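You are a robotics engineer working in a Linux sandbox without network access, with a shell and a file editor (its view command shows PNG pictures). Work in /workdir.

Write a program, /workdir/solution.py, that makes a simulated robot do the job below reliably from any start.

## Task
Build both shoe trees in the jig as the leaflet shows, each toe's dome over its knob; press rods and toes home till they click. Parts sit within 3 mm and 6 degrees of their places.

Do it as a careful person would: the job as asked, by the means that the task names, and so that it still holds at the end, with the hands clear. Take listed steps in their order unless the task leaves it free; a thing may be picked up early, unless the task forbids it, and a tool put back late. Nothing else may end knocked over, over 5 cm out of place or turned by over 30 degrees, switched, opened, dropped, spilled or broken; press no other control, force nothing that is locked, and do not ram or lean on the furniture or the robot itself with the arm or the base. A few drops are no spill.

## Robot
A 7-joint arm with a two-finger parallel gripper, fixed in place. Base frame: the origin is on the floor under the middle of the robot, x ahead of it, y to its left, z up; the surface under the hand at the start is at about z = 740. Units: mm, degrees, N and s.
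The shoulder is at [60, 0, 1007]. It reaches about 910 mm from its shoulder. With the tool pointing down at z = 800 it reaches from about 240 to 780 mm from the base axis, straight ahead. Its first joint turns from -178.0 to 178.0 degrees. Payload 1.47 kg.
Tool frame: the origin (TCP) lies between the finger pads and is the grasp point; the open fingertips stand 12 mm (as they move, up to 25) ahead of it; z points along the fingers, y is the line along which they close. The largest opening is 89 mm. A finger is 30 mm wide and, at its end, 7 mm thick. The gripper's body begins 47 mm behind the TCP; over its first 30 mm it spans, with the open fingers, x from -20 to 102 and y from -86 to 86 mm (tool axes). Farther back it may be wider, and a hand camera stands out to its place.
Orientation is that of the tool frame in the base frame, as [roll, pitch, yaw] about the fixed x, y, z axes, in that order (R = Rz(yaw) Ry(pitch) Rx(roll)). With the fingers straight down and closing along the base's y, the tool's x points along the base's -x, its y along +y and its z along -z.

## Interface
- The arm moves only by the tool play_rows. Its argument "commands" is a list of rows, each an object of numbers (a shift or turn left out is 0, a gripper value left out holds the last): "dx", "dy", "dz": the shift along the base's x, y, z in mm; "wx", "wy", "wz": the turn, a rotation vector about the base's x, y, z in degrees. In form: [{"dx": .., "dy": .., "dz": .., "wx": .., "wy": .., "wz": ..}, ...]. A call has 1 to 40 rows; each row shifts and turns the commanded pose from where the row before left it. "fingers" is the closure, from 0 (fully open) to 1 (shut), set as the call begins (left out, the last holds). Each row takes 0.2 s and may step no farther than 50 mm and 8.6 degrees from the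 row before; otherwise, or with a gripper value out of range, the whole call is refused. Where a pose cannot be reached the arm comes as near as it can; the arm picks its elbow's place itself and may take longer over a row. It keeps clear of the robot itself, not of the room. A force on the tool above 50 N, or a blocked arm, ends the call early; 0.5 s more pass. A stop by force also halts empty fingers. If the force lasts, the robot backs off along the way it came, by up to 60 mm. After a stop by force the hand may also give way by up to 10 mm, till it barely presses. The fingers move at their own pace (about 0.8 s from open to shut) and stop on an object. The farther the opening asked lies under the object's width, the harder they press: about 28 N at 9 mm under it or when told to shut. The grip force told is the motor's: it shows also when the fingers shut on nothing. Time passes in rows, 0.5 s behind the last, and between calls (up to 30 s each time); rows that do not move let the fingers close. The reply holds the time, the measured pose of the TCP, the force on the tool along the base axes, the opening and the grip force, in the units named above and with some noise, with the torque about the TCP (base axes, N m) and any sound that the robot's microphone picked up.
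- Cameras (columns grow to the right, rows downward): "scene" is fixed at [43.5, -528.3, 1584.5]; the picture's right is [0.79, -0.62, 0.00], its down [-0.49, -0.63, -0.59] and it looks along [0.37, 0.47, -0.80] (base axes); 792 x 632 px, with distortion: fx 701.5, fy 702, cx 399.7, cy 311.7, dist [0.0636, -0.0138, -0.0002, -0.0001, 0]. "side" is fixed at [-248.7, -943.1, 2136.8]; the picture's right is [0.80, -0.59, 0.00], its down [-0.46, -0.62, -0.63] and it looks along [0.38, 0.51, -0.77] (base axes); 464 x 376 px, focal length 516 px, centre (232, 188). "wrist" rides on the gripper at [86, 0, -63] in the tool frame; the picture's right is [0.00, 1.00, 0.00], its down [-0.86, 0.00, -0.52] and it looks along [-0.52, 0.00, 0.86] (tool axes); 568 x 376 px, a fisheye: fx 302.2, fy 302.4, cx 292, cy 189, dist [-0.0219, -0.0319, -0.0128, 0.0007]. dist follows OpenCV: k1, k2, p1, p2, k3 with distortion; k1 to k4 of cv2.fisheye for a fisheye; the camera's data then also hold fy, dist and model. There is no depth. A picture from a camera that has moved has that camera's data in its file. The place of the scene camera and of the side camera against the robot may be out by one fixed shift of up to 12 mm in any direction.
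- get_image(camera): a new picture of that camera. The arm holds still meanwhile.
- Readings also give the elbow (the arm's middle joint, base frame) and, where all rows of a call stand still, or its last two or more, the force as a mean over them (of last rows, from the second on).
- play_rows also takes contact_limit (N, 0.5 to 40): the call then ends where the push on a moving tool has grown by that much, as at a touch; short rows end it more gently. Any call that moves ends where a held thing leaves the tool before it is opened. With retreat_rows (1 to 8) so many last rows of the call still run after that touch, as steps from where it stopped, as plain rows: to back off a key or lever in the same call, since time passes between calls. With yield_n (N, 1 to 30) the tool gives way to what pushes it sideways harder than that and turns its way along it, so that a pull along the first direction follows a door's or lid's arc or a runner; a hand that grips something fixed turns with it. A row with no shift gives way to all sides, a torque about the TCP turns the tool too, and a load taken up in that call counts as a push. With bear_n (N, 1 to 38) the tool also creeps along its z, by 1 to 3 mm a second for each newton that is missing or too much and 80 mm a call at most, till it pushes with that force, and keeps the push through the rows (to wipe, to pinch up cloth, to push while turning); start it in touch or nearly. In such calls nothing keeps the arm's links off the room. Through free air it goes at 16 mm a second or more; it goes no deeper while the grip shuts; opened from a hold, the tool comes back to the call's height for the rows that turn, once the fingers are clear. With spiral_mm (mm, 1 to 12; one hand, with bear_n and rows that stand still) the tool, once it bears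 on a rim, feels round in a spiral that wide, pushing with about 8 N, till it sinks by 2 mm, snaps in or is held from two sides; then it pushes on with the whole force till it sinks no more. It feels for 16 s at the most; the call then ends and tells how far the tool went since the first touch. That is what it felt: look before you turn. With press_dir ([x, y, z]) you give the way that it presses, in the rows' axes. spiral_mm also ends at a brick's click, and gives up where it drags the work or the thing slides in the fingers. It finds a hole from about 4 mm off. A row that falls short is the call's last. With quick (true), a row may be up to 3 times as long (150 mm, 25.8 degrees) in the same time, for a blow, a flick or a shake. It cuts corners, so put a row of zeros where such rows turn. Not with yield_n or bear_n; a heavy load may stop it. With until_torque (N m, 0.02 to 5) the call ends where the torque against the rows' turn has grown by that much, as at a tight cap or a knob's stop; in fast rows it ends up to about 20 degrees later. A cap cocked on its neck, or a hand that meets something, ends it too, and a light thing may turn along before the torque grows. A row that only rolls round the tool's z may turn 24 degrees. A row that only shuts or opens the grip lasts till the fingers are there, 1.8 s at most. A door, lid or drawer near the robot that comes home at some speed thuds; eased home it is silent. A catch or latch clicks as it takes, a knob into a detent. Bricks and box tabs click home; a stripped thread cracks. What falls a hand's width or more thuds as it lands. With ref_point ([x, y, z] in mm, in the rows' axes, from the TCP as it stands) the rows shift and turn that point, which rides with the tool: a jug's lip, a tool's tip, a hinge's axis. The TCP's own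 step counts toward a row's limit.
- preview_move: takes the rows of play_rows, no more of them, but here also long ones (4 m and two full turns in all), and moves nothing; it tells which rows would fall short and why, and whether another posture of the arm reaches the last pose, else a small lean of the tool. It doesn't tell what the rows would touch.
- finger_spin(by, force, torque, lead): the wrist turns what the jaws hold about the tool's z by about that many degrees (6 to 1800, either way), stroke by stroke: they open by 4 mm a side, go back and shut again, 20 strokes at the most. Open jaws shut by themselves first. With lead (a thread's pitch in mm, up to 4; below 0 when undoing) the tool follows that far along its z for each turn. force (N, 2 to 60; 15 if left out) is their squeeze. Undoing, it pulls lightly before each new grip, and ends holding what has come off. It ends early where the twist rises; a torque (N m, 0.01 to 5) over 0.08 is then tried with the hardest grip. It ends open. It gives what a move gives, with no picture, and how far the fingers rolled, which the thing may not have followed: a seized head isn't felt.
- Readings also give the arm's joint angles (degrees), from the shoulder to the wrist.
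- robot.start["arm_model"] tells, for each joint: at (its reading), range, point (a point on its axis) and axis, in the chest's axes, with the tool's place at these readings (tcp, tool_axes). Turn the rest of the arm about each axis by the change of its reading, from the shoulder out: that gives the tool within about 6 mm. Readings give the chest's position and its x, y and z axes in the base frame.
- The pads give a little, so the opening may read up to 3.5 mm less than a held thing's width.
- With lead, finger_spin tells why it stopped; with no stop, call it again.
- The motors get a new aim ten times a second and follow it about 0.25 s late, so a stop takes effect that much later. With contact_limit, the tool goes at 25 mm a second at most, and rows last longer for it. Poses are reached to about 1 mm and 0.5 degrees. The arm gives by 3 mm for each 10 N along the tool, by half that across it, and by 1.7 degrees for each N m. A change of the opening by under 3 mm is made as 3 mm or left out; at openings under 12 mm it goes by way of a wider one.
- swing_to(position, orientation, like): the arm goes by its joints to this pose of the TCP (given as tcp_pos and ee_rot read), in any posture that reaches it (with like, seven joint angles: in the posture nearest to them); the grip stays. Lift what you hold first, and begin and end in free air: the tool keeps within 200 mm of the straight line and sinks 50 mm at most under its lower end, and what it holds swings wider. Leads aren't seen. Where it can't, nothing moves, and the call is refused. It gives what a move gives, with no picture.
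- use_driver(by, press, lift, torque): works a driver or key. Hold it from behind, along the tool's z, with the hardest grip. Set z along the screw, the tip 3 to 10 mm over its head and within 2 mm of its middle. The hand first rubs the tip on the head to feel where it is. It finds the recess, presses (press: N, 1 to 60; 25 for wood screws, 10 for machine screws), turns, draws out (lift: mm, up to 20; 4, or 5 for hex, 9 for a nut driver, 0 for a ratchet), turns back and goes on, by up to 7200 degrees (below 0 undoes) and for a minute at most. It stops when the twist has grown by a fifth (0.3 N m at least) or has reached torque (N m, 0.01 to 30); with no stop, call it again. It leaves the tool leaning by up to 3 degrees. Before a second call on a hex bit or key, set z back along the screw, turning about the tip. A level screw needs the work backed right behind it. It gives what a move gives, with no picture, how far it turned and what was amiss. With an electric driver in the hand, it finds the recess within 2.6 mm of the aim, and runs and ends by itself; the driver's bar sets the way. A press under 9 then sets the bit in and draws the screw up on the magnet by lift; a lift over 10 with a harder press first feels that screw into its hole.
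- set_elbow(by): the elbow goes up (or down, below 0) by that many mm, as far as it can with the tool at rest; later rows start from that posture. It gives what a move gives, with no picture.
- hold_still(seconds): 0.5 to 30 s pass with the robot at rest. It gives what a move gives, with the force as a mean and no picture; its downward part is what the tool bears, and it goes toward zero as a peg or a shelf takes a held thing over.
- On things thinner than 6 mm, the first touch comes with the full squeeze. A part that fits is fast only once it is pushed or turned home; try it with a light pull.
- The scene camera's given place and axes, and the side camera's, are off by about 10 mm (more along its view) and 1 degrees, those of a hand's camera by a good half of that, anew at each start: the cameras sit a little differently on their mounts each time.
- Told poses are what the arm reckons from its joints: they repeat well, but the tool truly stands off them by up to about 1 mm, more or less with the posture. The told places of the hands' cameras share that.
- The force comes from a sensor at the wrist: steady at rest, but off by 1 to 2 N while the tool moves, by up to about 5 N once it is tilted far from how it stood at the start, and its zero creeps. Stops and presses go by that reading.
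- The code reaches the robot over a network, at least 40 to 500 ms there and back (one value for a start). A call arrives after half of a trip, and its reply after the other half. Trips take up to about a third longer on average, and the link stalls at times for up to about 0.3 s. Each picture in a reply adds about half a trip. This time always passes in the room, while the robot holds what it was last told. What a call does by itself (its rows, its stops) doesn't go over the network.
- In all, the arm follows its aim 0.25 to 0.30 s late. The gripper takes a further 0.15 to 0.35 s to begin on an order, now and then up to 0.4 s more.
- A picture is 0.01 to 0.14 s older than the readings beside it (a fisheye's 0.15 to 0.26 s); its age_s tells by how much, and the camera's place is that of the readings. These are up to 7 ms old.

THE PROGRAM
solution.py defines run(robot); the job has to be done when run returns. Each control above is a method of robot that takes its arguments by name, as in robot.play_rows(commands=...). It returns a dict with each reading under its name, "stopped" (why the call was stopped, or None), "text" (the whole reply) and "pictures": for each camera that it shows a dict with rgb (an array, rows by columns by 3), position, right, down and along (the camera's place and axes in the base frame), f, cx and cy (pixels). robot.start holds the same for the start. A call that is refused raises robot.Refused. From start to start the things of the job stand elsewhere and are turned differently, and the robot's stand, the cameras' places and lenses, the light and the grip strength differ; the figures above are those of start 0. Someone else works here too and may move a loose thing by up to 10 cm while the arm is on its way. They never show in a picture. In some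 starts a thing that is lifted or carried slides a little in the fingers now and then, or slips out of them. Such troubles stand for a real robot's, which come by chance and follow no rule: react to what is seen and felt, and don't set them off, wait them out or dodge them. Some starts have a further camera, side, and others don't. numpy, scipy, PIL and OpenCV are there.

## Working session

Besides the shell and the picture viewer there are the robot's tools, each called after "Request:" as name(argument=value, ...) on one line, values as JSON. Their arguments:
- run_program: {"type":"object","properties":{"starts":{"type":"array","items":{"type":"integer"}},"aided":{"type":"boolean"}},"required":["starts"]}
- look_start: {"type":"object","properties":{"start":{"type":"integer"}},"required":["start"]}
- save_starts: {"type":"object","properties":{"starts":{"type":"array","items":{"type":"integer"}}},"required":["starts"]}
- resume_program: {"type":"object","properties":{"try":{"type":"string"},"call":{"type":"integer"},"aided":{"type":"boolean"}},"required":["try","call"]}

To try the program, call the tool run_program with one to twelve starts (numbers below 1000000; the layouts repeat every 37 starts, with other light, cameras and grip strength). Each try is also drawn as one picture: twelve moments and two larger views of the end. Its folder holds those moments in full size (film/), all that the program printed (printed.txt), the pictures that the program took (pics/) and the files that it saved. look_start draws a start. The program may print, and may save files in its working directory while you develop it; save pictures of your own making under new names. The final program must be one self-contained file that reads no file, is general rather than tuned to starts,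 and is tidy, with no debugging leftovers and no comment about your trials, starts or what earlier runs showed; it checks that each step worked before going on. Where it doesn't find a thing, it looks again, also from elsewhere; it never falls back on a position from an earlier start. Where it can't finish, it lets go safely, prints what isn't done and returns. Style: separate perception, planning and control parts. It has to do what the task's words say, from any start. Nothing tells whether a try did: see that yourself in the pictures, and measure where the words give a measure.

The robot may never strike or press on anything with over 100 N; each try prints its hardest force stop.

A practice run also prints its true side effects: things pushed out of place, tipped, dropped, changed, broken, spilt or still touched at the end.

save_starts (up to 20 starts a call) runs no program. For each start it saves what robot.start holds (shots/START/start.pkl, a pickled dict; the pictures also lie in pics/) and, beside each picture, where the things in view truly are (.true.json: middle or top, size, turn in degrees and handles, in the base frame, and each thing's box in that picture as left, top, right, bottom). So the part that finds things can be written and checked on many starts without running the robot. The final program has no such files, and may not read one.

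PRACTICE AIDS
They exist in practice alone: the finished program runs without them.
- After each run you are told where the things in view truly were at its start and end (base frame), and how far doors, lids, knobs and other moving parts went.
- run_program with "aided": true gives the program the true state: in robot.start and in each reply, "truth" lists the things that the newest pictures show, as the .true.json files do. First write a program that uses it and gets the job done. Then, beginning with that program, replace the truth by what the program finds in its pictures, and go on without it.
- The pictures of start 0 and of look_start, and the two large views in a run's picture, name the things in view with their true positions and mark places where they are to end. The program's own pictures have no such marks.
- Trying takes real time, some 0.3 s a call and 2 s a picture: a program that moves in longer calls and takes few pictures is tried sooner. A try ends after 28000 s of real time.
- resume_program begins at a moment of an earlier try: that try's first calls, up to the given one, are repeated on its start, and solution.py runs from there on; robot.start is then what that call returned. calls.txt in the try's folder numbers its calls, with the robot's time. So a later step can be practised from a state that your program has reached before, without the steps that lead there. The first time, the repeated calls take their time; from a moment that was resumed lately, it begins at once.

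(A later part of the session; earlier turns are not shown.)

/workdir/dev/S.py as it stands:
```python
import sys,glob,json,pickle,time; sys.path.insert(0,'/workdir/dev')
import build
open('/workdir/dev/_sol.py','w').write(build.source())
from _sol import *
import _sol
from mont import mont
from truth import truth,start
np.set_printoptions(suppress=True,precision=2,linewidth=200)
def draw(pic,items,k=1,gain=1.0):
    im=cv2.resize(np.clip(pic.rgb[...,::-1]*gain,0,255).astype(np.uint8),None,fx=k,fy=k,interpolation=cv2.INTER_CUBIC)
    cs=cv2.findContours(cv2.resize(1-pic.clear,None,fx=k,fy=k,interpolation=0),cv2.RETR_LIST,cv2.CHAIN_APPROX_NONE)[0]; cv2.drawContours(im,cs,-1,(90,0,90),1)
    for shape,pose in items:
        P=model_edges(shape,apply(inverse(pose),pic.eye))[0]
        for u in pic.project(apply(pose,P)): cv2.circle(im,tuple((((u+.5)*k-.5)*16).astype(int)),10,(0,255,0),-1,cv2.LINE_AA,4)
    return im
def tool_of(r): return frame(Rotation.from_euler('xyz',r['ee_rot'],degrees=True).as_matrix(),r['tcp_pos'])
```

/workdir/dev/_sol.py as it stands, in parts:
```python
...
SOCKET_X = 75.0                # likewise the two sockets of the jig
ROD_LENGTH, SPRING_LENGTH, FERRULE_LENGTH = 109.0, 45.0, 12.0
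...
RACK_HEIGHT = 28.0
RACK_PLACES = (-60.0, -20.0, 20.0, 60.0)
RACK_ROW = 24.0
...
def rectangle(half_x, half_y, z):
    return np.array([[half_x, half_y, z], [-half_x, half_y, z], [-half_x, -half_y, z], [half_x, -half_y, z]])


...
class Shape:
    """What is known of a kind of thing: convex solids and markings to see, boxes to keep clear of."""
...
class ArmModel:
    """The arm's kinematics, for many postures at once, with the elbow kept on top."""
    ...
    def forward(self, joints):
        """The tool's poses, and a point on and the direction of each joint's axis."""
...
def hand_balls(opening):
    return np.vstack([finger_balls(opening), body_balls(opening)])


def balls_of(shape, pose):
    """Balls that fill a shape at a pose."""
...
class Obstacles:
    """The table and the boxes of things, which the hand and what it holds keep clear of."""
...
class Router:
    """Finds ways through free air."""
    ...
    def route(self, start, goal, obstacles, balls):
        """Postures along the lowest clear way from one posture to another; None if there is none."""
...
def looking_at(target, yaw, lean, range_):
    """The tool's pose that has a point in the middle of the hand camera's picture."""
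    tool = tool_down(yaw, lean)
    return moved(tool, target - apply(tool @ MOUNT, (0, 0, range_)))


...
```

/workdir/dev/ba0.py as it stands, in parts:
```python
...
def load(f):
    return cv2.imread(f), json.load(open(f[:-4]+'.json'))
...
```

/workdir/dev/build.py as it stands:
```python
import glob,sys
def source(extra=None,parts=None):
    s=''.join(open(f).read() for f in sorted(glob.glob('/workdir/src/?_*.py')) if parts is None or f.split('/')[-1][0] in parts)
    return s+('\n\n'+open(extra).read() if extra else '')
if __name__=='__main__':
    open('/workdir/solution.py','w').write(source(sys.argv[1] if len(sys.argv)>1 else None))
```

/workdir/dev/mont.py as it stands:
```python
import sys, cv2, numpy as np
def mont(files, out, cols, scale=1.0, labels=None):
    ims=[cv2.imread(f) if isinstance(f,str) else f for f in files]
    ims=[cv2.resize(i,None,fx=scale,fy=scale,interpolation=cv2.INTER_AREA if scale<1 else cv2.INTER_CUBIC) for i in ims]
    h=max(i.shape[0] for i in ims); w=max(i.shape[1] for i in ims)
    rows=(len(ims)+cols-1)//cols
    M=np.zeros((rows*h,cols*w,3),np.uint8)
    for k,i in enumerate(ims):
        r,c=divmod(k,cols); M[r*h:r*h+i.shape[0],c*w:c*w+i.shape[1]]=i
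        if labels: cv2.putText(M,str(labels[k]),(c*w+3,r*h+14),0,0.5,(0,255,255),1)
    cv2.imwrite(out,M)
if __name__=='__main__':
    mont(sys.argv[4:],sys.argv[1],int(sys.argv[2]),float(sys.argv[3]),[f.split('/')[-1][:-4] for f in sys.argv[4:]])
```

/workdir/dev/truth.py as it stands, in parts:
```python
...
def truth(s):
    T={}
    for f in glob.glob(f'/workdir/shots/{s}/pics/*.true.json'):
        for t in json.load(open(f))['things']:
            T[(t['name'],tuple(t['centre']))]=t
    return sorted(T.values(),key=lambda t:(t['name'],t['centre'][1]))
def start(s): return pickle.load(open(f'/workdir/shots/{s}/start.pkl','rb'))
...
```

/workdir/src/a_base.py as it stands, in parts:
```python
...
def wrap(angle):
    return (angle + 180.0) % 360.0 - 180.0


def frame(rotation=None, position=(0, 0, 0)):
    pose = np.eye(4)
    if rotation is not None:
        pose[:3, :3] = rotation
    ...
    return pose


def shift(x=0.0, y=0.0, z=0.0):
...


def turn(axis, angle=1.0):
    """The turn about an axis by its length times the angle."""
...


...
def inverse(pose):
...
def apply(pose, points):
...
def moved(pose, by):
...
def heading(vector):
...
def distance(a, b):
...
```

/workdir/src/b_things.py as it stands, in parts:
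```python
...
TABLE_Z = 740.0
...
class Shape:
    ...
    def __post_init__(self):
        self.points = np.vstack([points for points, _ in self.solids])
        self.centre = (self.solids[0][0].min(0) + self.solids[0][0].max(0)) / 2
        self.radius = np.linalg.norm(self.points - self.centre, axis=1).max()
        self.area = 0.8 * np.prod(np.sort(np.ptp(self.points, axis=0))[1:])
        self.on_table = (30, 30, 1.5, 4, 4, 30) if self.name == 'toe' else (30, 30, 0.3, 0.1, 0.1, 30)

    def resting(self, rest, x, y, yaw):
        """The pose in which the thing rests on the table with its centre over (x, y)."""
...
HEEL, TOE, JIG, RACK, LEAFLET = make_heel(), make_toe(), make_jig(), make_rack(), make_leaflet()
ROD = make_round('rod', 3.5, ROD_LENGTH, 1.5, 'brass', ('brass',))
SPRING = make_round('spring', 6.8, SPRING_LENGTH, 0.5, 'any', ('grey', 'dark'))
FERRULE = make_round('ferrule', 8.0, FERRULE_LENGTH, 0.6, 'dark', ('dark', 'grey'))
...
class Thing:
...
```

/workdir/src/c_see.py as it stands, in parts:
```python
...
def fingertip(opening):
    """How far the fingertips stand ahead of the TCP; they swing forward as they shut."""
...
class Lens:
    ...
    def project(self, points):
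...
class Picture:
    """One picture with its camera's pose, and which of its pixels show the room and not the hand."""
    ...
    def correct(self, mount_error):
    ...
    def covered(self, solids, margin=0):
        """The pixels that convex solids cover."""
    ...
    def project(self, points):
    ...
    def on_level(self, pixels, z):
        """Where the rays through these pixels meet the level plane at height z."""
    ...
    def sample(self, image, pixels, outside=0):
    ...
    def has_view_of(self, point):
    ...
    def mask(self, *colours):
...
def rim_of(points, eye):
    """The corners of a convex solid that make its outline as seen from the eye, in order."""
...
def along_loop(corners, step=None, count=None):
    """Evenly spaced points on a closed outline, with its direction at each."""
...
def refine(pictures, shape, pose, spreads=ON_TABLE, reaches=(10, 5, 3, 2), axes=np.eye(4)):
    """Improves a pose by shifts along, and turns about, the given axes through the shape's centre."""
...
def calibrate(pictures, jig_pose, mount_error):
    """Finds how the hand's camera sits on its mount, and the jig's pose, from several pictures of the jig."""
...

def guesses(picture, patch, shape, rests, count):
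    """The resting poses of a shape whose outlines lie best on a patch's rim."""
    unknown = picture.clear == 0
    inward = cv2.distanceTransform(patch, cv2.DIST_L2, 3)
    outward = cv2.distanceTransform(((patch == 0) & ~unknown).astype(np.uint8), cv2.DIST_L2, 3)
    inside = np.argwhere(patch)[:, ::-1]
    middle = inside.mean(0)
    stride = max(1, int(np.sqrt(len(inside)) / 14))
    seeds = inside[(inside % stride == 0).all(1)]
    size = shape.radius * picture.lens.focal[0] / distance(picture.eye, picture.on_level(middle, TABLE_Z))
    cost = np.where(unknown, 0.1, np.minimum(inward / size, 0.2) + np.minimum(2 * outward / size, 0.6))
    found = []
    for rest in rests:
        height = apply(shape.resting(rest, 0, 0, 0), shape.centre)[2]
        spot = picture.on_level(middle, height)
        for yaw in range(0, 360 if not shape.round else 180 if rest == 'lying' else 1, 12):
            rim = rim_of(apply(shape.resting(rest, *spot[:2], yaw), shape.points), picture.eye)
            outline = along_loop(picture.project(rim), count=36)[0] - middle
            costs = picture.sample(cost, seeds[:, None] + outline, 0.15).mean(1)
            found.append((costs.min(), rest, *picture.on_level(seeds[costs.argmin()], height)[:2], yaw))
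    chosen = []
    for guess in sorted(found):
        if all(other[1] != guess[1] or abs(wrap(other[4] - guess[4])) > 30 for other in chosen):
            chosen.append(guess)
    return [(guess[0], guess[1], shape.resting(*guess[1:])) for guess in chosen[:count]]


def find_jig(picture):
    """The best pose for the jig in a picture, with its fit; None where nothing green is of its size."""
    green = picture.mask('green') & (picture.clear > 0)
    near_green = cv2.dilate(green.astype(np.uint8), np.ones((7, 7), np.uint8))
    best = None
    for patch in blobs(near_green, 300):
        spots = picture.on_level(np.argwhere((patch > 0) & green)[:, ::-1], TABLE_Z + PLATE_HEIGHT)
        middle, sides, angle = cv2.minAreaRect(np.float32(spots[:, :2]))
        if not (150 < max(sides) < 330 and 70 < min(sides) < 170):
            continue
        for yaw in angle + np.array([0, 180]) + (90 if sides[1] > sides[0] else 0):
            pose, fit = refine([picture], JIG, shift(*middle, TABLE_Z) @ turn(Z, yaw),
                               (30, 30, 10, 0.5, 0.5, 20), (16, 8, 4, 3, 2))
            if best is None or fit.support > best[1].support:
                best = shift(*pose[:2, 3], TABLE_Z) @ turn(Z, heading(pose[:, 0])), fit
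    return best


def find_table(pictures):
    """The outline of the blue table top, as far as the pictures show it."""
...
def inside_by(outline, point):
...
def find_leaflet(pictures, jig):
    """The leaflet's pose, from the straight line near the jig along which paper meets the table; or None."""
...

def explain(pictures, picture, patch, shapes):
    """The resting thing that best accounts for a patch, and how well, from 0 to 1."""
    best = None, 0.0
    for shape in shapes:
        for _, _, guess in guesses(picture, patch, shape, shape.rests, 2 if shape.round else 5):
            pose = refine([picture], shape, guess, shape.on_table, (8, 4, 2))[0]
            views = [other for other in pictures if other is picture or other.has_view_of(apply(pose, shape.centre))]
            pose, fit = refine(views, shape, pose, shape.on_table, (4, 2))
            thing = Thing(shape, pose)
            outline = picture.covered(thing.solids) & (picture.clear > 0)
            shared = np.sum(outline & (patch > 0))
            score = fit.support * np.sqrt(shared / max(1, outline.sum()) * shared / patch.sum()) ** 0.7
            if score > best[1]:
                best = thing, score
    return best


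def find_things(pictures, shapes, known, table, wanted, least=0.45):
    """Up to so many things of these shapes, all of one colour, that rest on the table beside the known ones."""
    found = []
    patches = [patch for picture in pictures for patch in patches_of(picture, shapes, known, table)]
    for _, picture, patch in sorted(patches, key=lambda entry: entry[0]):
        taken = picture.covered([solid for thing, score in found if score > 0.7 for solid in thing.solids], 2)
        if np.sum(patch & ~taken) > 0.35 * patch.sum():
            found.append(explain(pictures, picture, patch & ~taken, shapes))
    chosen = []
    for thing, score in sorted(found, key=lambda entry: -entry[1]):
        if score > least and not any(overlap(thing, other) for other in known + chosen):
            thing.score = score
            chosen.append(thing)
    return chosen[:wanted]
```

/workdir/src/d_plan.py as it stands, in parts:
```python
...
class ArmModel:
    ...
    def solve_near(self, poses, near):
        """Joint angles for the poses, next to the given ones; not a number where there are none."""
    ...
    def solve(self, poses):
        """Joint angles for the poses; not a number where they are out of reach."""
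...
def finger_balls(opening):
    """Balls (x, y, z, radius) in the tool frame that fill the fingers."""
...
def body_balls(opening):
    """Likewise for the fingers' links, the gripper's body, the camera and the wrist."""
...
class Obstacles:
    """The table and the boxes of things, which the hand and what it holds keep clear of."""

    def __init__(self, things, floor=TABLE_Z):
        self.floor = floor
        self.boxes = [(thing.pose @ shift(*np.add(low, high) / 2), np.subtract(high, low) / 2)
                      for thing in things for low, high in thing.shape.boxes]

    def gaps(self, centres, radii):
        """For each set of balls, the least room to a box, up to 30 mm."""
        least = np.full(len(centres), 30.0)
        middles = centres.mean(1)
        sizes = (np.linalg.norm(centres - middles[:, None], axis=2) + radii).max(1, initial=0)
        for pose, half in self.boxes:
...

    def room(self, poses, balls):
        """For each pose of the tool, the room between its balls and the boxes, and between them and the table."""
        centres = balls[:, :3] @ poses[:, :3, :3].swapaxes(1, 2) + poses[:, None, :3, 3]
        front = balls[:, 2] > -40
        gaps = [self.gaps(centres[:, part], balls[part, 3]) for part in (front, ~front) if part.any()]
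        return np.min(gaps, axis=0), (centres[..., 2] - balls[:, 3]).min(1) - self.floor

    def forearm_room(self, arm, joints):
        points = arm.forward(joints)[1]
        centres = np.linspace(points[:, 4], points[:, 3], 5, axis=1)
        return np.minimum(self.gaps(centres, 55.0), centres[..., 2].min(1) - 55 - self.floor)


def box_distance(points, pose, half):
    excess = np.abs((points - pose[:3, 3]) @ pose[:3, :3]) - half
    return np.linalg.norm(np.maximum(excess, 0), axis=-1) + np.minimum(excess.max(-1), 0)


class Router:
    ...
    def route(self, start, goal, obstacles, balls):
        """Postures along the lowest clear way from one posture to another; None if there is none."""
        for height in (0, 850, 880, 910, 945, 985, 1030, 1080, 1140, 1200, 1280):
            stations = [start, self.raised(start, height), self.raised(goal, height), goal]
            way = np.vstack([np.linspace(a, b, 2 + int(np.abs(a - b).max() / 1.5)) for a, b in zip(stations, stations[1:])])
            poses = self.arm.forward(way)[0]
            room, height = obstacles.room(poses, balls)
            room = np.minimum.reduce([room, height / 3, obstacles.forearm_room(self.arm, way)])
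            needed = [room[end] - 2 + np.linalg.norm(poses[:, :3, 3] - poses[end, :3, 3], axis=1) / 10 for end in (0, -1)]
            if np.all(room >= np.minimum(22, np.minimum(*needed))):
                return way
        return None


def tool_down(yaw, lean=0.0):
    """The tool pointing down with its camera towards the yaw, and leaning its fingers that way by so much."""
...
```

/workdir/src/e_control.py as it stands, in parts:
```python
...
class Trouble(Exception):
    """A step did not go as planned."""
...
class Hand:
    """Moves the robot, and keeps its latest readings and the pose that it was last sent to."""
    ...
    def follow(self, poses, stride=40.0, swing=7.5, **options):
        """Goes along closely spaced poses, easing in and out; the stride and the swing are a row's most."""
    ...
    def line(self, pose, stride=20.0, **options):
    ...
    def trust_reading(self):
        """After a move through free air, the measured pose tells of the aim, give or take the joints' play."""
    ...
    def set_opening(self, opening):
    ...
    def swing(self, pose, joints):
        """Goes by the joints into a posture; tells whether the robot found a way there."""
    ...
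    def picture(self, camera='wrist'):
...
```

```bash
cd /workdir && cat >> src/d_plan.py <<'E'


# ---- Grips, and how to get a thing from one pose to another with them ----------------

BACK_OFF = 75.0                # the hand comes and goes along its fingers, from this far back
REGRASP_COST = 3.0


@dataclass
class Grip:
    pose: np.ndarray           # the tool in the thing's frame
    width: float               # of the thing between the pads
    opening: float             # of the fingers as they come and go
    cost: float
    fits: bool = True          # whether the thing may be built in with this grip, or only handled


def grips_at(point, closing, leans, width, opening, depth, cost=0.0, aside=0.0, fits=True, both_ways=True):
    """Grips that have a point of the thing so deep between the pads, and so far aside towards their leading corner.

    The pads close along the heading given; with no lean the fingers point along the thing's -z.
    """
    grips = []
    for yaw, lean in itertools.product((closing + 90, closing - 90)[:1 + both_ways], leans):
        tool = moved(tool_down(yaw, lean), point) @ shift(aside * np.sign(lean), 0, depth - fingertip(width))
        grips.append(Grip(tool, width, opening, cost + min(abs(lean), 45) / 40 * fits, fits))
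    return grips


def either_side(*leans):
    return sorted({side * lean for lean in leans for side in (-1, 1)})


def make_grips():
    all_round = range(-180, 180, 15)
    slight, strong, square = either_side(0, 10, 20), either_side(30, 45), either_side(90)
    heel = (grips_at((0, -4, -12), 0, slight + strong, 54, 72, 12)
            + grips_at((0, 9, -14), 90, slight + strong, 60.5, 78, 10, cost=1.5)
            + grips_at((0, -4, -32), 0, all_round, 54, 72, 10, cost=1.0, fits=False)
            + grips_at((0, 2.5, -42), 90, either_side(*range(60, 181, 15)), 46.5, 66, 10, cost=1.0, fits=False))
    toe = (grips_at((0, -2, 84), 90, slight, 37, 60, 14)
           + grips_at((0, -7, 55), 0, range(-180, 180, 10), 77, 88.8, 10, cost=0.5, fits=False)
           + grips_at((0, 1, 45), 90, either_side(45, 60, 75), 45, 66, 14, cost=1.5, fits=False))
    for roll in either_side(12, 24):
        toe += grips_at((0, -7, 35), roll, either_side(75, 90, 105), 77, 88.8, 14, cost=1 + abs(roll) / 8, fits=False)
    rod = (grips_at((0, 0, 42), 0, slight + strong, 7, 20, 14, both_ways=False)
           + grips_at((0, 0, 12), 0, square, 7, 20, 2.3, cost=1.0, both_ways=False))
    spring = (grips_at((0, 0, 12), 0, slight + strong, 13.6, 26, 10, both_ways=False)
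              + grips_at((0, 0, 5), 0, square, 13.6, 26, 5, cost=1.0, both_ways=False))
    ferrule = (grips_at((0, 0, 0), 0, [0], 16, 28, 4.3, both_ways=False)
               + grips_at((0, 0, 0), 0, square, 16, 28, 6, cost=1.5, both_ways=False))
    for lean, aside, depth in ((10, 6, 2.8), (20, 8, 2.0), (45, 11, 2.2)):
        ferrule += grips_at((0, 0, 0), 0, either_side(lean), 16, 28, depth, lean / 40, aside, both_ways=False)
    return {HEEL: heel, TOE: toe, ROD: rod, SPRING: spring, FERRULE: ferrule}


GRIPS = make_grips()


def alike_poses(shape, pose):
    """The poses in which a shape fills the same place."""
    if not shape.round:
        return pose[None]
    across = np.cross(pose[:3, 2], Z)
    if np.linalg.norm(across) > 0.5:
        pose = pose @ turn(Z, heading(across @ pose[:3, :3]))
    return np.array([pose @ turn(X, flip) @ turn(Z, spin) for flip in (0, 180) for spin in range(0, 360, 15)])


@dataclass
class Transfer:
    """The next move for a thing: the tool's pose that takes it, the grip, and whether that grip can build it in."""
    tool: np.ndarray
    grip: Grip
    final: bool
    cost: float


class Planner:
    """Chooses grips, and places to put a thing down for a new grip, among the things as they stand."""

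    def __init__(self, arm, obstacles, table):
        self.arm, self.obstacles, self.table = arm, obstacles, table

    def tool_costs(self, tools, width, opening, rise):
        """What it costs to take or leave a thing with the tool at each pose; infinite where it cannot be done."""
        costs = np.full(len(tools), np.inf)
        fingers, body = np.vstack([finger_balls(width), finger_balls(opening)]), body_balls(opening)
        left = np.flatnonzero((tools[:, 2, 2] < 0.1) & (lowest(tools, fingers) > TABLE_Z + 0.9)
                              & (lowest(tools, body) > TABLE_Z + 8))
        joints = self.arm.solve(tools[left])
        strain = self.arm.strain(joints)
        for stations in (tools[left] @ shift(z=-BACK_OFF), shift(z=rise) @ tools[left]):
            others = self.arm.solve_near(stations, joints)
            strain = np.maximum(strain, self.arm.strain(others)) + np.where(np.abs(others - joints).max(1) < 45, 0, np.nan)
        left, joints, strain = (values[~np.isnan(strain)] for values in (left, joints, strain))
        room = self.obstacles.forearm_room(self.arm, joints)
        for way in ([tools[left] @ shift(z=-back) for back in np.linspace(0, BACK_OFF, 4)]
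                    + [shift(z=up) @ tools[left] for up in (rise / 2, rise)]):
            room = np.minimum.reduce([room, self.obstacles.room(way, fingers), self.obstacles.room(way, body) - 3])
        tight = np.minimum(room, lowest(tools[left], body) - TABLE_Z - 5)
        costs[left] = np.where(room > 1.5, strain + np.maximum(0, 12 - tight) / 5 + (1 + tools[left, 2, 2]), np.inf)
        return costs

    def grip_costs(self, poses, grips, rise):
        """The same for a thing at each pose (rows) and each grip (columns)."""
        costs = np.empty((len(poses), len(grips)))
        for size in {(grip.width, grip.opening) for grip in grips}:
            columns = [k for k, grip in enumerate(grips) if (grip.width, grip.opening) == size]
            tools = poses[:, None] @ np.array([grips[k].pose for k in columns])
            costs[:, columns] = self.tool_costs(tools.reshape(-1, 4, 4), *size, rise).reshape(len(poses), -1)
        return costs

    def free_spots(self, shape, near, count=6):
        """Open places on the table within easy reach."""
        grid = np.mgrid[-700:701:25, -700:701:25].reshape(2, -1).T
        spots = np.c_[grid + self.arm.shoulder[:2], np.full(len(grid), TABLE_Z + 10)]
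        reach = np.linalg.norm(grid, axis=1)
        edge = np.array([inside_by(self.table, spot) for spot in spots])
        room = np.min([box_distance(spots, *box) for box in self.obstacles.boxes], axis=0)
        merit = np.minimum(np.minimum(room, edge + 20), 140) - np.abs(reach - 520) / 4 - np.linalg.norm(spots - near, axis=1) / 15
        merit[(room < shape.radius + 10) | (edge < shape.radius + 15) | (reach < 330) | (reach > 680)] = -np.inf
        chosen = []
        while len(chosen) < count and np.isfinite(merit.max()):
            chosen.append(spots[merit.argmax()])
            merit[np.linalg.norm(spots - chosen[-1], axis=1) < 90] = -np.inf
        return chosen

    def fitting_costs(self, shape, goal, rise):
        grips = GRIPS[shape]
        costs = self.grip_costs(alike_poses(shape, goal), grips, rise).min(0)
        return np.where([grip.fits for grip in grips], costs, np.inf)

    def stopovers(self, shape, near, fitting):
        """Poses to put a thing down in, the cost of finishing from each, and that of finishing with each grip."""
        rests = ['upright'] * (shape is not ROD and shape is not SPRING) if shape.round else shape.rests
        yaws = [0] if shape.round else range(0, 360, 20)
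        poses = [shape.resting(rest, *spot[:2], yaw) for spot in self.free_spots(shape, near) for rest in rests for yaw in yaws]
        if not poses:
            return [], np.zeros(0), fitting
        alike = np.array([alike_poses(shape, pose) for pose in poses])
        costs = self.grip_costs(alike.reshape(-1, 4, 4), GRIPS[shape], 30).reshape(*alike.shape[:2], -1).min(1)
        own, holding = np.array([grip.cost for grip in GRIPS[shape]]), fitting
        for _ in range(3):
            standing = (costs + own + holding).min(1) + REGRASP_COST
            holding = np.minimum(fitting, (costs + standing[:, None]).min(0))
        return poses, standing, holding

    def transfer(self, thing, lift, goal, rise):
        """The best way to take up a thing that is to go to the goal; None if there is none."""
        grips, poses = GRIPS[thing.shape], alike_poses(thing.shape, thing.pose)
        taking = self.grip_costs(poses, grips, lift) + [grip.cost for grip in grips]
        fitting = holding = self.fitting_costs(thing.shape, goal, rise)
        if (taking + fitting).min() > taking.min() + REGRASP_COST:
            holding = self.stopovers(thing.shape, thing.centre, fitting)[2]
        costs = taking + holding
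        pose, grip = np.unravel_index(costs.argmin(), costs.shape)
        if np.isinf(costs[pose, grip]):
            return None
        return Transfer(poses[pose] @ grips[grip].pose, grips[grip], holding[grip] == fitting[grip], costs[pose, grip])

    def leaving(self, shape, held, grip, poses, rise):
        """For a thing held at a pose in the tool frame: the cost of leaving it at each pose, and the tool's pose."""
        tools = np.array([alike_poses(shape, pose) for pose in poses]) @ inverse(held)
        costs = self.tool_costs(tools.reshape(-1, 4, 4), grip.width, grip.opening, rise).reshape(len(poses), -1)
        return costs.min(1), tools[np.arange(len(poses)), costs.argmin(1)]

    def stopover(self, shape, held, grip, near, goal, rise):
        """The tool's pose for putting down a held thing so that it can best be taken on to the goal; or None."""
        poses, standing, _ = self.stopovers(shape, near, self.fitting_costs(shape, goal, rise))
        if not poses:
            return None
        costs, tools = self.leaving(shape, held, grip, [moved(pose, 4 * Z) for pose in poses], 30)
        costs = costs + np.minimum(standing, 50)
        return moved(tools[costs.argmin()], -4 * Z) if np.isfinite(costs.min()) else None
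E
python3 - <<'E'
p='/workdir/src/d_plan.py'; s=open(p).read()
a=s.index('    def room(self, poses, balls):'); b=s.index('    def forearm_room')
s=s[:a]+'''    def room(self, poses, balls):
        """For each pose of the tool, the room between balls in its frame and the boxes."""
        return self.gaps(balls[:, :3] @ poses[:, :3, :3].swapaxes(1, 2) + poses[:, None, :3, 3], balls[:, 3])

'''+s[b:]
s=s.replace('''def box_distance(''','''def lowest(poses, balls):
    """For each pose of the tool, the height of the lowest point of balls in its frame."""
    return (poses[:, 2, :3] @ balls[:, :3].T - balls[:, 3]).min(1) + poses[:, 2, 3]


def box_distance(''')
s=s.replace('''    """The table and the boxes of things, which the hand and what it holds keep clear of."""

    def __init__(self, things, floor=TABLE_Z):
        self.floor = floor
''','''    """The boxes of things, which the hand and what it holds keep clear of."""

    def __init__(self, things):
''')
s=s.replace("centres[..., 2].min(1) - 55 - self.floor)","centres[..., 2].min(1) - 55 - TABLE_Z)")
s=s.replace('''            room, height = obstacles.room(poses, balls)
            room = np.minimum.reduce([room, height / 3, obstacles.forearm_room(self.arm, way)])
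''','''            room = np.minimum.reduce([obstacles.room(poses, balls), (lowest(poses, balls) - TABLE_Z) / 3,
                                      obstacles.forearm_room(self.arm, way)])
''')
open(p,'w').write(s)
p='/workdir/src/c_see.py'; s=open(p).read()
a=s.index('def explain('); b=s.index('def find_things')
s=s[:a]+'''def explain(pictures, picture, patch, shapes):
    """The resting thing that best accounts for a patch, and how well, from 0 to 1."""
    def judged(shape, rest, pose, views, reaches):
        pose, fit = refine(views, shape, pose, shape.on_table, reaches)
        outline = picture.covered(Thing(shape, pose).solids) & (picture.clear > 0)
        shared = np.sum(outline & (patch > 0))
        likeness = (shared / max(1, outline.sum()) * shared / patch.sum()) ** 0.35
        return fit.support * likeness * (1.0 if rest == 'upright' else shape.toppled), shape, rest, pose

    def score_of(trial):
        return trial[0]

    trials = [judged(shape, rest, pose, [picture], (8, 4, 2)) for shape in shapes for rest in shape.rests
              for pose in guesses(picture, patch, shape, rest, 8 if shape is HEEL and rest == 'upright' else 2)]
    views = [view for view in pictures if view is picture or view.has_view_of(max(trials, key=score_of)[3][:3, 3])]
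    trials = [judged(*trial[1:], views, (4, 2)) for trial in sorted(trials, key=score_of)[-4:]]
    score, shape, _, pose = max(trials, key=score_of)
    return Thing(shape, pose), score


'''+s[b:]
a=s.index('def guesses('); b=s.index('def find_jig')
s=s[:a]+'''def guesses(picture, patch, shape, rest, count):
    """The poses of a shape, resting in a given way, whose outlines lie best on a patch's rim."""
    unknown = picture.clear == 0
    inward = cv2.distanceTransform(patch, cv2.DIST_L2, 3)
    outward = cv2.distanceTransform(((patch == 0) & ~unknown).astype(np.uint8), cv2.DIST_L2, 3)
    inside = np.argwhere(patch)[:, ::-1]
    middle = inside.mean(0)
    seeds = inside[((inside - inside[0]) % max(1, int(np.sqrt(len(inside)) / 14)) == 0).all(1)]
    height = apply(shape.resting(rest, 0, 0, 0), shape.centre)[2]
    spot = picture.on_level(middle, height)
    size = shape.radius * picture.lens.focal[0] / distance(picture.eye, spot)
    cost = np.where(unknown, 0.1, np.minimum(inward / size, 0.2) + np.minimum(2 * outward / size, 0.6))
    found = []
    for yaw in range(0, 360 if not shape.round else 180 if rest == 'lying' else 1, 12):
        rim = rim_of(apply(shape.resting(rest, *spot[:2], yaw), shape.points), picture.eye)
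        outline = along_loop(picture.project(rim), count=36)[0] - middle
        costs = picture.sample(cost, seeds[:, None] + outline, 0.15).mean(1)
        found.append((costs.min(), *picture.on_level(seeds[costs.argmin()], height)[:2], yaw))
    chosen = []
    for guess in sorted(found):
        if all(abs(wrap(other[3] - guess[3])) > 30 for other in chosen):
            chosen.append(guess)
    return [shape.resting(rest, *guess[1:]) for guess in chosen[:count]]


'''+s[b:]
open(p,'w').write(s)
p='/workdir/src/b_things.py'; s=open(p).read()
s=s.replace("        self.on_table = (30","        self.toppled = 0.8 if self.name == 'ferrule' else 1.0\n        self.on_table = (30")
open(p,'w').write(s)
E
cat > dev/t_find.py <<'E'
import sys; sys.path.insert(0,'dev')
from S import *
for f in sys.argv[1:]:
    s=int(f.split('start')[1].split('/')[0])
    log=pickle.load(open(f+'/log.pkl','rb'))
    pics=[Picture(*l) for l in log]
    V=pics[:5] if len(pics)<13 else pics[8:]
    jig,f=find_jig(V[2])
    me,jp,fit=calibrate(pics,jig,np.eye(4))
    for p in pics: p.correct(me)
    t=time.time(); table=find_table(V); known=[Thing(JIG,jp)]
    L=find_leaflet(pics,jp); print(s,jp[:3,3],'leaflet',(inverse(jp)@L)[:3,3],heading((inverse(jp)@L)[:,0]),time.time()-t); known.append(Thing(LEAFLET,L))
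    T=truth(s)
    for shapes,n in (([RACK],2),([HEEL,TOE],6),([FERRULE],6)):
        t=time.time(); F=find_things(V,shapes,known,table,n,0.2); print(round(time.time()-t,1),end=' ')
        for f in F:
            c=apply(f.pose,(0,9.5,-35)) if f.shape is HEEL else apply(f.pose,(0,2.5,63)) if f.shape is TOE else f.centre
            tt=min(T,key=lambda t:distance(t['centre'],c))
            print(f.shape.name,round(f.score,2),(c-tt['centre']).round(1) if f.shape is not RACK else '',end='; ')
        known+=[f for f in F if f.score>.45]; print()
E
python3 dev/t_find.py runs/008* runs/007_start[125]
```

```text
0 [450.53 -48.84 741.52] leaflet [   0.9  -207.01    1.72] 1.8307752578653296 0.2701835632324219
0.1 rack 0.89 ; rack 0.26 ; 
1.0 toe 0.97 [-0.3  1.3 -2.3]; toe 0.96 [-0.6  0.2 -0.8]; heel 0.93 [0.4 0.5 0.1]; heel 0.91 [-0.4  0.9 -0.3]; 
0.6 ferrule 0.91 [ 0.4  1.7 -0. ]; ferrule 0.89 [1.8 1.7 0. ]; ferrule 0.87 [ 1.2  1.1 -0. ]; ferrule 0.84 [ 1.2 -0.  -0. ]; ferrule 0.4 [ 213.8 -380.8    0. ]; 
3 [424.28 354.32 740.07] leaflet [ 144.28 -180.57    1.19] -9.208542062513235 0.2971510887145996
0.1 rack 0.91 ; rack 0.41 ; 
1.0 toe 0.95 [-0.7  0.9 -1.6]; heel 0.94 [-0.7  0.5 -0.2]; heel 0.92 [-1.8  1.2 -0.3]; toe 0.89 [-0.6  0.5 -1.9]; 
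0.7 ferrule 0.9 [-0.1  0.4 -0. ]; ferrule 0.89 [-0.6 -0.3 -0.1]; ferrule 0.79 [ 0.3  0.4 -0.1]; ferrule 0.78 [-0.1  1.1 -0.1]; ferrule 0.53 [309.4 -78.2   0. ]; 
4 [388.8  388.58 740.84] leaflet [  15.86 -156.55    1.65] -18.019698622104745 0.3012564182281494
0.1 rack 0.95 ; 
1.0 toe 0.96 [ 0.  -0.3 -0.8]; heel 0.94 [-0.4 -0.1 -0.2]; heel 0.93 [-0.7 -0.3 -0. ]; toe 0.91 [-1.  -0.5 -0.5]; 
0.6 ferrule 0.92 [ 0.   0.1 -0. ]; ferrule 0.91 [-0.4  0.  -0. ]; ferrule 0.91 [-0.5 -0.2 -0. ]; ferrule 0.89 [-0.  -0.4 -0. ]; ferrule 0.38 [32.  51.5 -9. ]; ferrule 0.25 [ 141.3 -310.3  -42. ]; 
1 [649.41 -50.13 740.04] leaflet [-113.04 -232.52    1.95] 8.09801103977008 0.30214381217956543
0.1 rack 0.91 ; rack 0.38 ; 
0.9 toe 0.98 [-0.3 -0.6 -2.2]; toe 0.97 [-0.9  0.7 -3.2]; heel 0.94 [-1.1  0.1 -0.3]; heel 0.92 [-1.  -0.1 -0.2]; 
0.6 ferrule 0.83 [-0.5 -0.1 -0.1]; ferrule 0.8 [-0.4 -0.7 -0. ]; ferrule 0.75 [-0.3 -0.7 -0. ]; ferrule 0.75 [-0.8 -0.6 -0. ]; ferrule 0.24 [ 26.1  -1.4 -29. ]; 
2 [353.52 424.66 740.82] leaflet [  81.04 -250.18    1.58] 6.844856932348955 0.3221137523651123
0.1 rack 0.89 ; rack 0.27 ; 
1.0 toe 0.97 [-1.  -0.1 -0.4]; heel 0.95 [-0.6  1.   0. ]; heel 0.93 [-0.4 -0.4  0. ]; toe 0.93 [-0.5  0.  -0.4]; 
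0.8 ferrule 0.93 [-0.5  0.3 -0. ]; ferrule 0.92 [-0.4 -0.4 -0. ]; ferrule 0.91 [-0.6  0.6 -0. ]; ferrule 0.89 [ 0.1 -0.4 -0. ]; 
5 [388.8  317.7  740.83] leaflet [ -99.15 -196.24    2.45] 21.012309388342047 0.3253943920135498
0.1 rack 0.86 ; rack 0.4 ; 
1.0 toe 0.95 [ 0.2 -0.4 -1. ]; heel 0.94 [-0.5 -0.5  0.1]; heel 0.93 [-0.3 -0.3  0. ]; toe 0.91 [ 0.  -0.5  0.5]; 
0.7 ferrule 0.93 [-0.5 -0.9 -0. ]; ferrule 0.91 [-0.1 -0.9 -0. ]; ferrule 0.91 [-0.9 -0.3 -0. ]; ferrule 0.89 [-1.  -0.8 -0. ]; 
```

```bash
cd /workdir && cat >> src/c_see.py <<'E'


def presence(pictures, thing):
    """The share of a thing's outline, as far as it is in view, that has its colour in the best of the pictures."""
    shares = []
    for picture in pictures:
        outline = picture.covered(thing.solids) & (picture.clear > 0)
        if picture.has_view_of(thing.centre) and outline.any():
            shares.append(picture.mask(*thing.shape.colours)[outline].mean())
    return float(np.mean(shares)) if shares else 0.0


def racked(shape, rack):
    """The rods or springs as they would stand in the rack."""
    y, z = (-RACK_ROW, 5 + ROD_LENGTH / 2) if shape is ROD else (RACK_ROW, RACK_HEIGHT + SPRING_LENGTH / 2)
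    return [Thing(shape, rack @ shift(x, y, z)) for x in RACK_PLACES]


def find_rack(pictures, known, table):
    """The rack, turned so that its rods are in the right row; or None."""
    for rack in find_things(pictures, [RACK], known, table, 1, least=0.55):
        rack.pose = max((rack.pose, rack.pose @ turn(Z, 180)),
                        key=lambda pose: sum(presence(pictures, rod) for rod in racked(ROD, pose)))
        return rack
    return None
E
cat > src/f_job.py <<'E'


# ======================================================================================
# The job
# ======================================================================================

PEDESTAL = Shape('pedestal', [(rectangle(1, 1, 0), 'any')], [((-150, -90, -600), (85, 90, 60))])


class Worker:
    """Looks, moves and handles things, and keeps track of what stands where."""

    def __init__(self, robot):
        self.hand = Hand(robot)
        self.arm = ArmModel(robot.start)
        self.router = Router(self.arm)
        self.things = [Thing(PEDESTAL, shift(*self.arm.shoulder))]
        self.table = self.jig = self.rack = None
        self.held = None

    def obstacles(self, without=None):
        return Obstacles([thing for thing in self.things if thing is not without and thing is not self.held])

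    def planner(self, without=None):
        return Planner(self.arm, self.obstacles(without), self.table)

    def straighten_arm(self):
        """Brings the elbow back on top, from where it has wandered."""
        joints = self.hand.joints
        if abs(joints[2]) > 20:
            upright = self.arm.solve_near(self.hand.pose[None], [joints + joints[2] * np.eye(7)[0]])[0]
            if not np.isnan(upright[0]):
                self.hand.swing(self.hand.pose, upright)

    def travel(self, pose):
        """Goes to a pose through free air."""
        hand, balls = self.hand, hand_balls(self.hand.opening)
        if self.held:
            balls = np.vstack([balls, balls_of(self.held.shape, self.held.pose)])
        goal = self.arm.solve(pose[None])[0]
        way = None if np.isnan(goal[0]) else self.router.route(hand.joints, goal, self.obstacles(), balls)
        if way is None:
            raise Trouble('there is no clear way')
        stopped = hand.follow([*self.arm.forward(way[1:-1])[0], pose], 30.0 if self.held else 40.0)
        if stopped or distance(hand.pose[:3, 3], pose[:3, 3]) > 4:
            raise Trouble(f'the arm did not get there ({stopped})')
        hand.trust_reading()

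    def view(self, pose):
        self.straighten_arm()
        self.travel(pose)
        return self.hand.picture()

    def views(self, poses):
        pictures = []
        for pose in poses:
            try:
                pictures.append(self.view(pose))
            except Trouble as e:
                print('view', e)
        return pictures

    def survey(self):
        hand = self.hand
        jig = find_jig(Picture(hand.robot.start['pictures']['scene']))[0]
        hand.line(moved(hand.pose, (1130 - hand.pose[2, 3]) * Z), 40)
        away = heading(-jig[:, 1])
        poses = [looking_at(apply(jig, (x, 0, 0)), away, 30, 440) for x in (0, -400, -200, 0, 200, 400)]
        hand.swing(poses[0], self.arm.solve(poses[0][None])[0])
        wide = self.views(poses[1:])
        hand.mount_error, jig, _ = calibrate(wide, jig, hand.mount_error)
        for picture in wide:
            picture.correct(hand.mount_error)
        self.jig = Thing(JIG, jig)
        self.table = find_table(wide)
        self.things += [self.jig, Thing(LEAFLET, find_leaflet(wide, jig))]
        self.rack = find_rack(wide, self.things[1:], self.table)
        self.things += [self.rack] + racked(ROD, self.rack.pose) + racked(SPRING, self.rack.pose)
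        self.things += find_things(wide, [HEEL, TOE], self.things[1:], self.table, 4)
        self.things += find_things(wide, [FERRULE], self.things[1:], self.table, 4)
        close = self.views([looking_at(apply(jig, 25 * Z), away + yaw, lean, 240)
                            for yaw, lean in ((-125, 0), (-65, 10), (0, 30), (0, 0), (65, 10), (125, 0))])
        hand.mount_error, self.jig.pose, fit = calibrate(wide + close, jig, hand.mount_error)
        print('cal', fit.values[:6].round(2), self.jig.pose[:3, 3].round(1), round(fit.support, 2))
E
cat > dev/x3.py <<'E'
import pickle
np.set_printoptions(suppress=True,precision=1,linewidth=200)
LOG=[]
def snap(w,tag,items):
    d=w.hand.robot.get_image(camera='wrist')['pictures']['wrist']; LOG.append((tag,d,w.hand.pose,w.hand.opening,w.hand.mount_error,[(s.name,p) for s,p in items]))
    pickle.dump(LOG,open('log.pkl','wb'))
    return Picture(d,w.hand.pose,w.hand.opening,w.hand.mount_error)
def say(w,tag): r=w.hand.reply; print(f"{r['t']:.0f}",tag,w.hand.pose[:3,3],'F',w.hand.force,'w',r['gripper_width'],r['finger_force'],r['stopped'],[l for l in r['text'].split('\n') if 'ound' in l or 'click' in l or 'spiral' in l or 'felt' in l])
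def pick(w,thing,lift,goal,rise):
    h=w.hand; t0=__import__('time').time()
    tr=w.planner(thing).transfer(thing,lift,goal,rise); g=tr.grip
    print('plan',thing.shape.name,round(tr.cost,2),tr.final,g.width,tr.tool[:3,2],round(__import__('time').time()-t0,1))
    h.set_opening(g.opening); w.straighten_arm(); w.travel(tr.tool@shift(z=-BACK_OFF))
    pic=snap(w,'pre',[(thing.shape,thing.pose)])
    sp=thing.shape.on_table if thing.shape not in (ROD,SPRING) else (2,2,.3,2,2,.1)
    new,fit=refine([pic],thing.shape,thing.pose,sp,(6,3,2)); print(' fit',fit.values,round(fit.support,2),fit.edges)
    tool=new@inverse(thing.pose)@tr.tool; thing.pose=new
    h.line(tool@shift(z=-BACK_OFF+10)); h.trust_reading()
    h.line(tool,5,contact_limit=6); say(w,' down')
    at=h.pose
    h.set_opening(0); say(w,' shut')
    held=inverse(at)@thing.pose
    h.line(moved(h.aim,lift*Z),10); say(w,' lift'); h.trust_reading()
    pic=snap(w,'held',[(thing.shape,h.pose@held)])
    new,fit=refine([pic],thing.shape,h.pose@held,(2,2,2,2,5,3),(8,4,2),axes=h.pose); print(' held',fit.values,round(fit.support,2),fit.edges,fit.spread)
    if thing.shape is not FERRULE: held=inverse(h.pose)@new
    thing.pose=held; w.held=thing
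    return tr
def leave(w,grip):
    h=w.hand; th=w.held; th.pose=h.pose@th.pose; w.held=None
    h.set_opening(grip.opening); h.line(h.aim@shift(z=-BACK_OFF)); say(w,' left'); return th
def of(w,shape): return [t for t in w.things if t.shape is shape and not t.fitted]
def run(robot):
    w=Worker(robot); w.survey(); h=w.hand
    heels=[]
    for x in (-SOCKET_X,SOCKET_X)[:1]:
        goal=w.jig.pose@shift(x,0,85)
        tr=pick(w,of(w,HEEL)[0],30,goal,45)
        tool=w.planner().leaving(HEEL,w.held.pose,tr.grip,[goal],45)[1][0]
        w.travel(moved(tool,45*Z)); snap(w,'over',[(HEEL,h.pose@w.held.pose),(JIG,w.jig.pose)])
        h.line(moved(tool,5*Z),5,contact_limit=6); say(w,' in')
        h.line(moved(tool,-8*Z),1,contact_limit=5); say(w,' in'); print(inverse(w.jig.pose)@h.pose@w.held.pose)
        th=leave(w,tr.grip); th.fitted=True; heels.append(th)
        pic=snap(w,'after',[(HEEL,th.pose)]); th.pose,fit=refine([pic],HEEL,th.pose,(2,2,1,1,1,3),(6,3,2)); print(fit.values,fit.support,(inverse(w.jig.pose)@th.pose)[:3,3])
    for x in (-14,14):
        top=heels[0].pose@shift(x,0,0); goal=top@shift(z=54.5-25)
        tr=pick(w,of(w,ROD)[0],35,goal,35)
        tool=w.planner().leaving(ROD,w.held.pose,tr.grip,[goal],35)[1][0]
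        w.travel(moved(tool,35*Z)); snap(w,'over',[(ROD,h.pose@w.held.pose),(HEEL,heels[0].pose)])
        for k in range(4):
            h.line(moved(tool,-15*Z),1,contact_limit=6); say(w,' in'); print('   tip',apply(inverse(top)@h.pose@w.held.pose,[(0,0,-54.5),(0,0,54.5)]).ravel())
        print(h.reply['text'])
        snap(w,'in',[(ROD,h.pose@w.held.pose)])
        th=leave(w,tr.grip); th.fitted=True
        snap(w,'after',[(ROD,th.pose)])
E
cat > dev/show.py <<'E'
import sys; sys.path.insert(0,'/workdir/dev')
from S import *
SH={s.name:s for s in (HEEL,TOE,ROD,SPRING,FERRULE,JIG,RACK,LEAFLET)}
def load(run):
    return [(tag,Picture(d,tool,op,me),[(SH[n],p) for n,p in items]) for tag,d,tool,op,me,items in pickle.load(open(run+'/log.pkl','rb'))]
if __name__=='__main__':
    L=load(sys.argv[1]); idx=eval(sys.argv[2]) if len(sys.argv)>2 else range(len(L)); cols=int(sys.argv[3]) if len(sys.argv)>3 else 4
    crop=int(sys.argv[4]) if len(sys.argv)>4 else 90
    mont([draw(L[i][1],L[i][2])[:,crop:568-crop] for i in idx],'/workdir/out/m1.png',cols,labels=[f'{i} {L[i][0]}' for i in idx])
E
python3 dev/build.py dev/x3.py
```

```text
(no output)
```

Request:
run_program(starts=[4])

```text
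start 4: the program ran to its end; ended at 161 s after 80 calls; force stops 0; side effects: none; picture: runs/009_start4/film.png
truly, at the start (base frame, mm): heel block middle [208.0, 518.0, 775.0], turned -43.0 degrees; coil spring middle [538.0, 172.0, 790.0], turned 131.0 degrees; spring ferrule middle [680.0, 185.0, 746.0], turned -17.0 degrees; coil spring middle [564.0, 142.0, 790.0], turned 131.0 degrees; spring ferrule middle [237.0, 287.0, 746.0], turned 175.0 degrees; heel block middle [288.0, 679.0, 775.0], turned -101.0 degrees; coil spring middle [590.0, 112.0, 790.0], turned 131.0 degrees; spring ferrule middle [302.0, 269.0, 746.0], turned -54.0 degrees; coil spring middle [617.0, 82.0, 790.0], turned 131.0 degrees; spring ferrule middle [289.0, 318.0, 746.0], turned -62.0 degrees; brass rod middle [574.0, 204.0, 799.0], turned 131.0 degrees; brass rod middle [600.0, 174.0, 799.0], turned 131.0 degrees; toe block middle [132.0, 405.0, 755.0], turned 11.0 degrees; brass rod middle [626.0, 144.0, 799.0], turned 131.0 degrees; brass rod middle [653.0, 114.0, 799.0], turned 131.0 degrees; toe block middle [86.0, 593.0, 755.0], turned -5.0 degrees
truly, at the end (base frame, mm): heel block middle [208.0, 518.0, 775.0], turned -43.0 degrees; coil spring middle [538.0, 172.0, 790.0], turned 131.0 degrees; spring ferrule middle [680.0, 185.0, 746.0], turned -17.0 degrees; coil spring middle [564.0, 142.0, 790.0], turned 131.0 degrees; spring ferrule middle [237.0, 287.0, 746.0], turned 175.0 degrees; heel block middle [435.0, 329.0, 791.0], turned -45.0 degrees; coil spring middle [591.0, 112.0, 790.0], turned 131.0 degrees; spring ferrule middle [302.0, 269.0, 746.0], turned -54.0 degrees; coil spring middle [617.0, 82.0, 790.0], turned 131.0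 degrees; spring ferrule middle [289.0, 318.0, 746.0], turned -62.0 degrees; brass rod middle [574.0, 204.0, 799.0], turned 131.0 degrees; brass rod middle [600.0, 174.0, 799.0], turned 131.0 degrees; toe block middle [132.0, 405.0, 755.0], turned 11.0 degrees; brass rod middle [398.0, 397.0, 811.0], turned 54.0 degrees; brass rod middle [487.0, 256.0, 753.0], turned -151.0 degrees; toe block middle [86.0, 593.0, 755.0], turned -5.0 degrees
width: 6.9
finger_force: 27.3
joint angles: [72.0, 12.0, -36.4, 110.8, 11.8, 60.2, 105.7]
elbow: [121.1, 87.0, 1285.1]
joints allow a turn about the tool's z of: [70.0, -280.0]
chest position: [-0.1, -0.1, 1007.2]
chest axes: [[1.0, 0.0, 0.0], [0.0, 1.0, 0.0], [0.0, 0.0, 1.0]]
stopped in row 6: the force on the tool changed by as much as was asked; the commanded pose now lies on the row's line, as far along as the tool got
119  left [ 458.3  320.2 1006.8] F [-0.5 -0.5 -0.1] w 20.1 0.0 None []
plan rod 0.59 True 7 [ 0.  0. -1.] 0.1
 fit [ 0.5  1.9 -0.  -0.4  0.1  0. ] 0.71 61
131  down [626.7 141.1 850.2] F [ 0.   0.2 -0.1] w 20.1 0.0 None []
133  shut [626.8 141.1 850.3] F [0.2 0.  0.1] w 6.9 27.6 None []
135  lift [627.3 141.4 886. ] F [ 0.2  0.1 -0.3] w 6.9 27.4 None []
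 held [-0.7 -0.4  1.1  0.1  4.6  0.3] 0.75 52 [1.3 0.2 1.4 0.4 0.9 3. ]
150  in [432.2 350.9 931.1] F [-0.2 -0.3  0.8] w 6.9 28.3 stopped in row 17: the force on the tool changed by as much as was asked; the commanded pose now lies on the row's line, as far along as the tool got []
   tip [  0.4  -0.3  -0.7   0.3  -0.3 108.3]
152  in [431.8 351.  931.1] F [0.5 0.1 0.5] w 6.9 27.6 stopped in row 7: the force on the tool changed by as much as was asked; the commanded pose now lies on the row's line, as far along as the tool got []
   tip [  0.7  -0.3  -0.7   0.7  -0.1 108.3]
154  in [431.9 351.  931.1] F [ 0.7 -0.1  0.4] w 6.9 28.0 stopped in row 6: the force on the tool changed by as much as was asked; the commanded pose now lies on the row's line, as far along as the tool got []
   tip [  0.7  -0.3  -0.7   0.6  -0.1 108.3]
156  in [432.  351.1 931.1] F [ 0.4 -0.5  0.3] w 6.9 27.8 stopped in row 6: the force on the tool changed by as much as was asked; the commanded pose now lies on the row's line, as far along as the tool got []
   tip [  0.7  -0.3  -0.7   0.6  -0.3 108.3]
t: 156.3
tcp_pos: [432.0, 351.1, 931.1]
ee_rot: [-178.4, 4.4, 134.9]
ft_force: [0.4, -0.5, 0.3]
torque: [0.01, 0.03, 0.0]
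gripper_width: 6.9
finger_force: 27.8
joint angles: [25.0, 11.8, 21.6, 109.1, -9.8, 62.0, -83.7]
elbow: [149.1, 63.0, 1284.1]
joints allow a turn about the tool's z of: [260.0, -90.0]
chest position: [-0.1, -0.1, 1007.2]
chest axes: [[1.0, 0.0, 0.0], [0.0, 1.0, 0.0], [0.0, 0.0, 1.0]]
stopped in row 6: the force on the tool changed by as much as was asked; the commanded pose now lies on the row's line, as far along as the tool got
160  left [ 429.1  356.8 1005.6] F [ 0.3  0.2 -0.4] w 20.1 0.1 None []
```

```bash
cd /workdir && sed 's/stopped in row \([0-9]*\): the force on the tool changed.*got/STOP\1/' runs/009_start4/printed.txt | head -40 | cut -c1-170; python3 dev/show.py runs/009_start4
```

```text
cal [ -6.2  -2.3 -12.3   0.1   0.8  -0.2] [388.7 388.7 740.6] 0.95
plan heel 1.64 True 54 [ 0.2 -0.  -1. ] 0.1
 fit [-0.   5.9 -0.2  0.   0.  -0.1] 0.99 142
63  down [300.5 677.7 806. ] F [0.1 0.  0.2] w 72.0 0.0 None []
66  shut [300.4 677.7 806.2] F [ 0.  -0.1  0.1] w 53.7 27.6 None []
68  lift [300.6 677.7 836.2] F [ 0.  -0.2 -0.7] w 53.7 27.5 None []
 held [-0.  -0.5  0.2 -0.1 -0.1 -0.7] 0.99 132 [0.2 0.1 0.2 0.2 0.2 0.4]
76  in [444.5 338.6 826.9] F [-0.2  0.  -0.5] w 53.7 27.6 None []
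78  in [444.6 338.4 822.2] F [-0.2 -0.4  0.3] w 53.7 27.6 STOP11 []
[[  1.    0.    0.  -75.3]
 [ -0.    1.   -0.   -0.8]
 [ -0.    0.    1.   85. ]
 [  0.    0.    0.    1. ]]
82  left [434.6 329.  896.5] F [-0.2  0.   0. ] w 72.0 0.0 None []
[-0.8 -0.9 -0.3 -0.7  1.2 -0.3] 0.8769108914021553 [-75.6  -0.5  84.6]
plan rod 0.0 True 7 [ 0.  0. -1.] 0.1
 fit [ 0.4  1.7 -0.  -0.2 -0.6  0. ] 0.74 64
96  down [653.1 110.5 851.2] F [-0.2  0.1  0.1] w 20.1 0.1 None []
98  shut [652.9 110.5 851.4] F [-1.   0.3  0.6] w 6.9 27.5 None []
100  lift [652.9 110.3 886.6] F [ 0.1  0.4 -0.4] w 6.9 27.4 None []
 held [-1.2 -0.9  0.6 -0.1  3.6  0.2] 0.79 54 [1.3 0.2 1.4 0.4 1.  3. ]
109  in [455.4 324.  932.1] F [0.2 0.2 0.7] w 6.9 28.4 STOP16 []
   tip [  0.5  -0.3  -0.2   0.4  -0.4 108.8]
111  in [455.9 323.9 932.1] F [0.  0.1 0.8] w 6.9 27.6 STOP6 []
   tip [ -0.1  -0.5  -0.2  -0.   -0.7 108.8]
113  in [455.7 323.8 932.1] F [-0.5 -0.1  0.7] w 6.9 27.5 STOP6 []
   tip [  0.1  -0.4  -0.2   0.   -0.5 108.8]
115  in [456.1 323.6 932.1] F [-0.6  0.   0.8] w 6.9 27.3 STOP6 []
   tip [ -0.3  -0.5  -0.2  -0.4  -0.7 108.8]
t: 114.8
tcp_pos: [456.1, 323.6, 932.1]
ee_rot: [178.8, 2.9, -75.5]
ft_force: [-0.6, 0.0, 0.8]
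torque: [0.0, 0.0, 0.01]
gripper_width: 6.9
finger_force: 27.3
joint angles: [72.0, 12.0, -36.4, 110.8, 11.8, 60.2, 105.7]
elbow: [121.1, 87.0, 1285.1]
joints allow a turn about the tool's z of: [70.0, -280.0]
chest position: [-0.1, -0.1, 1007.2]
```

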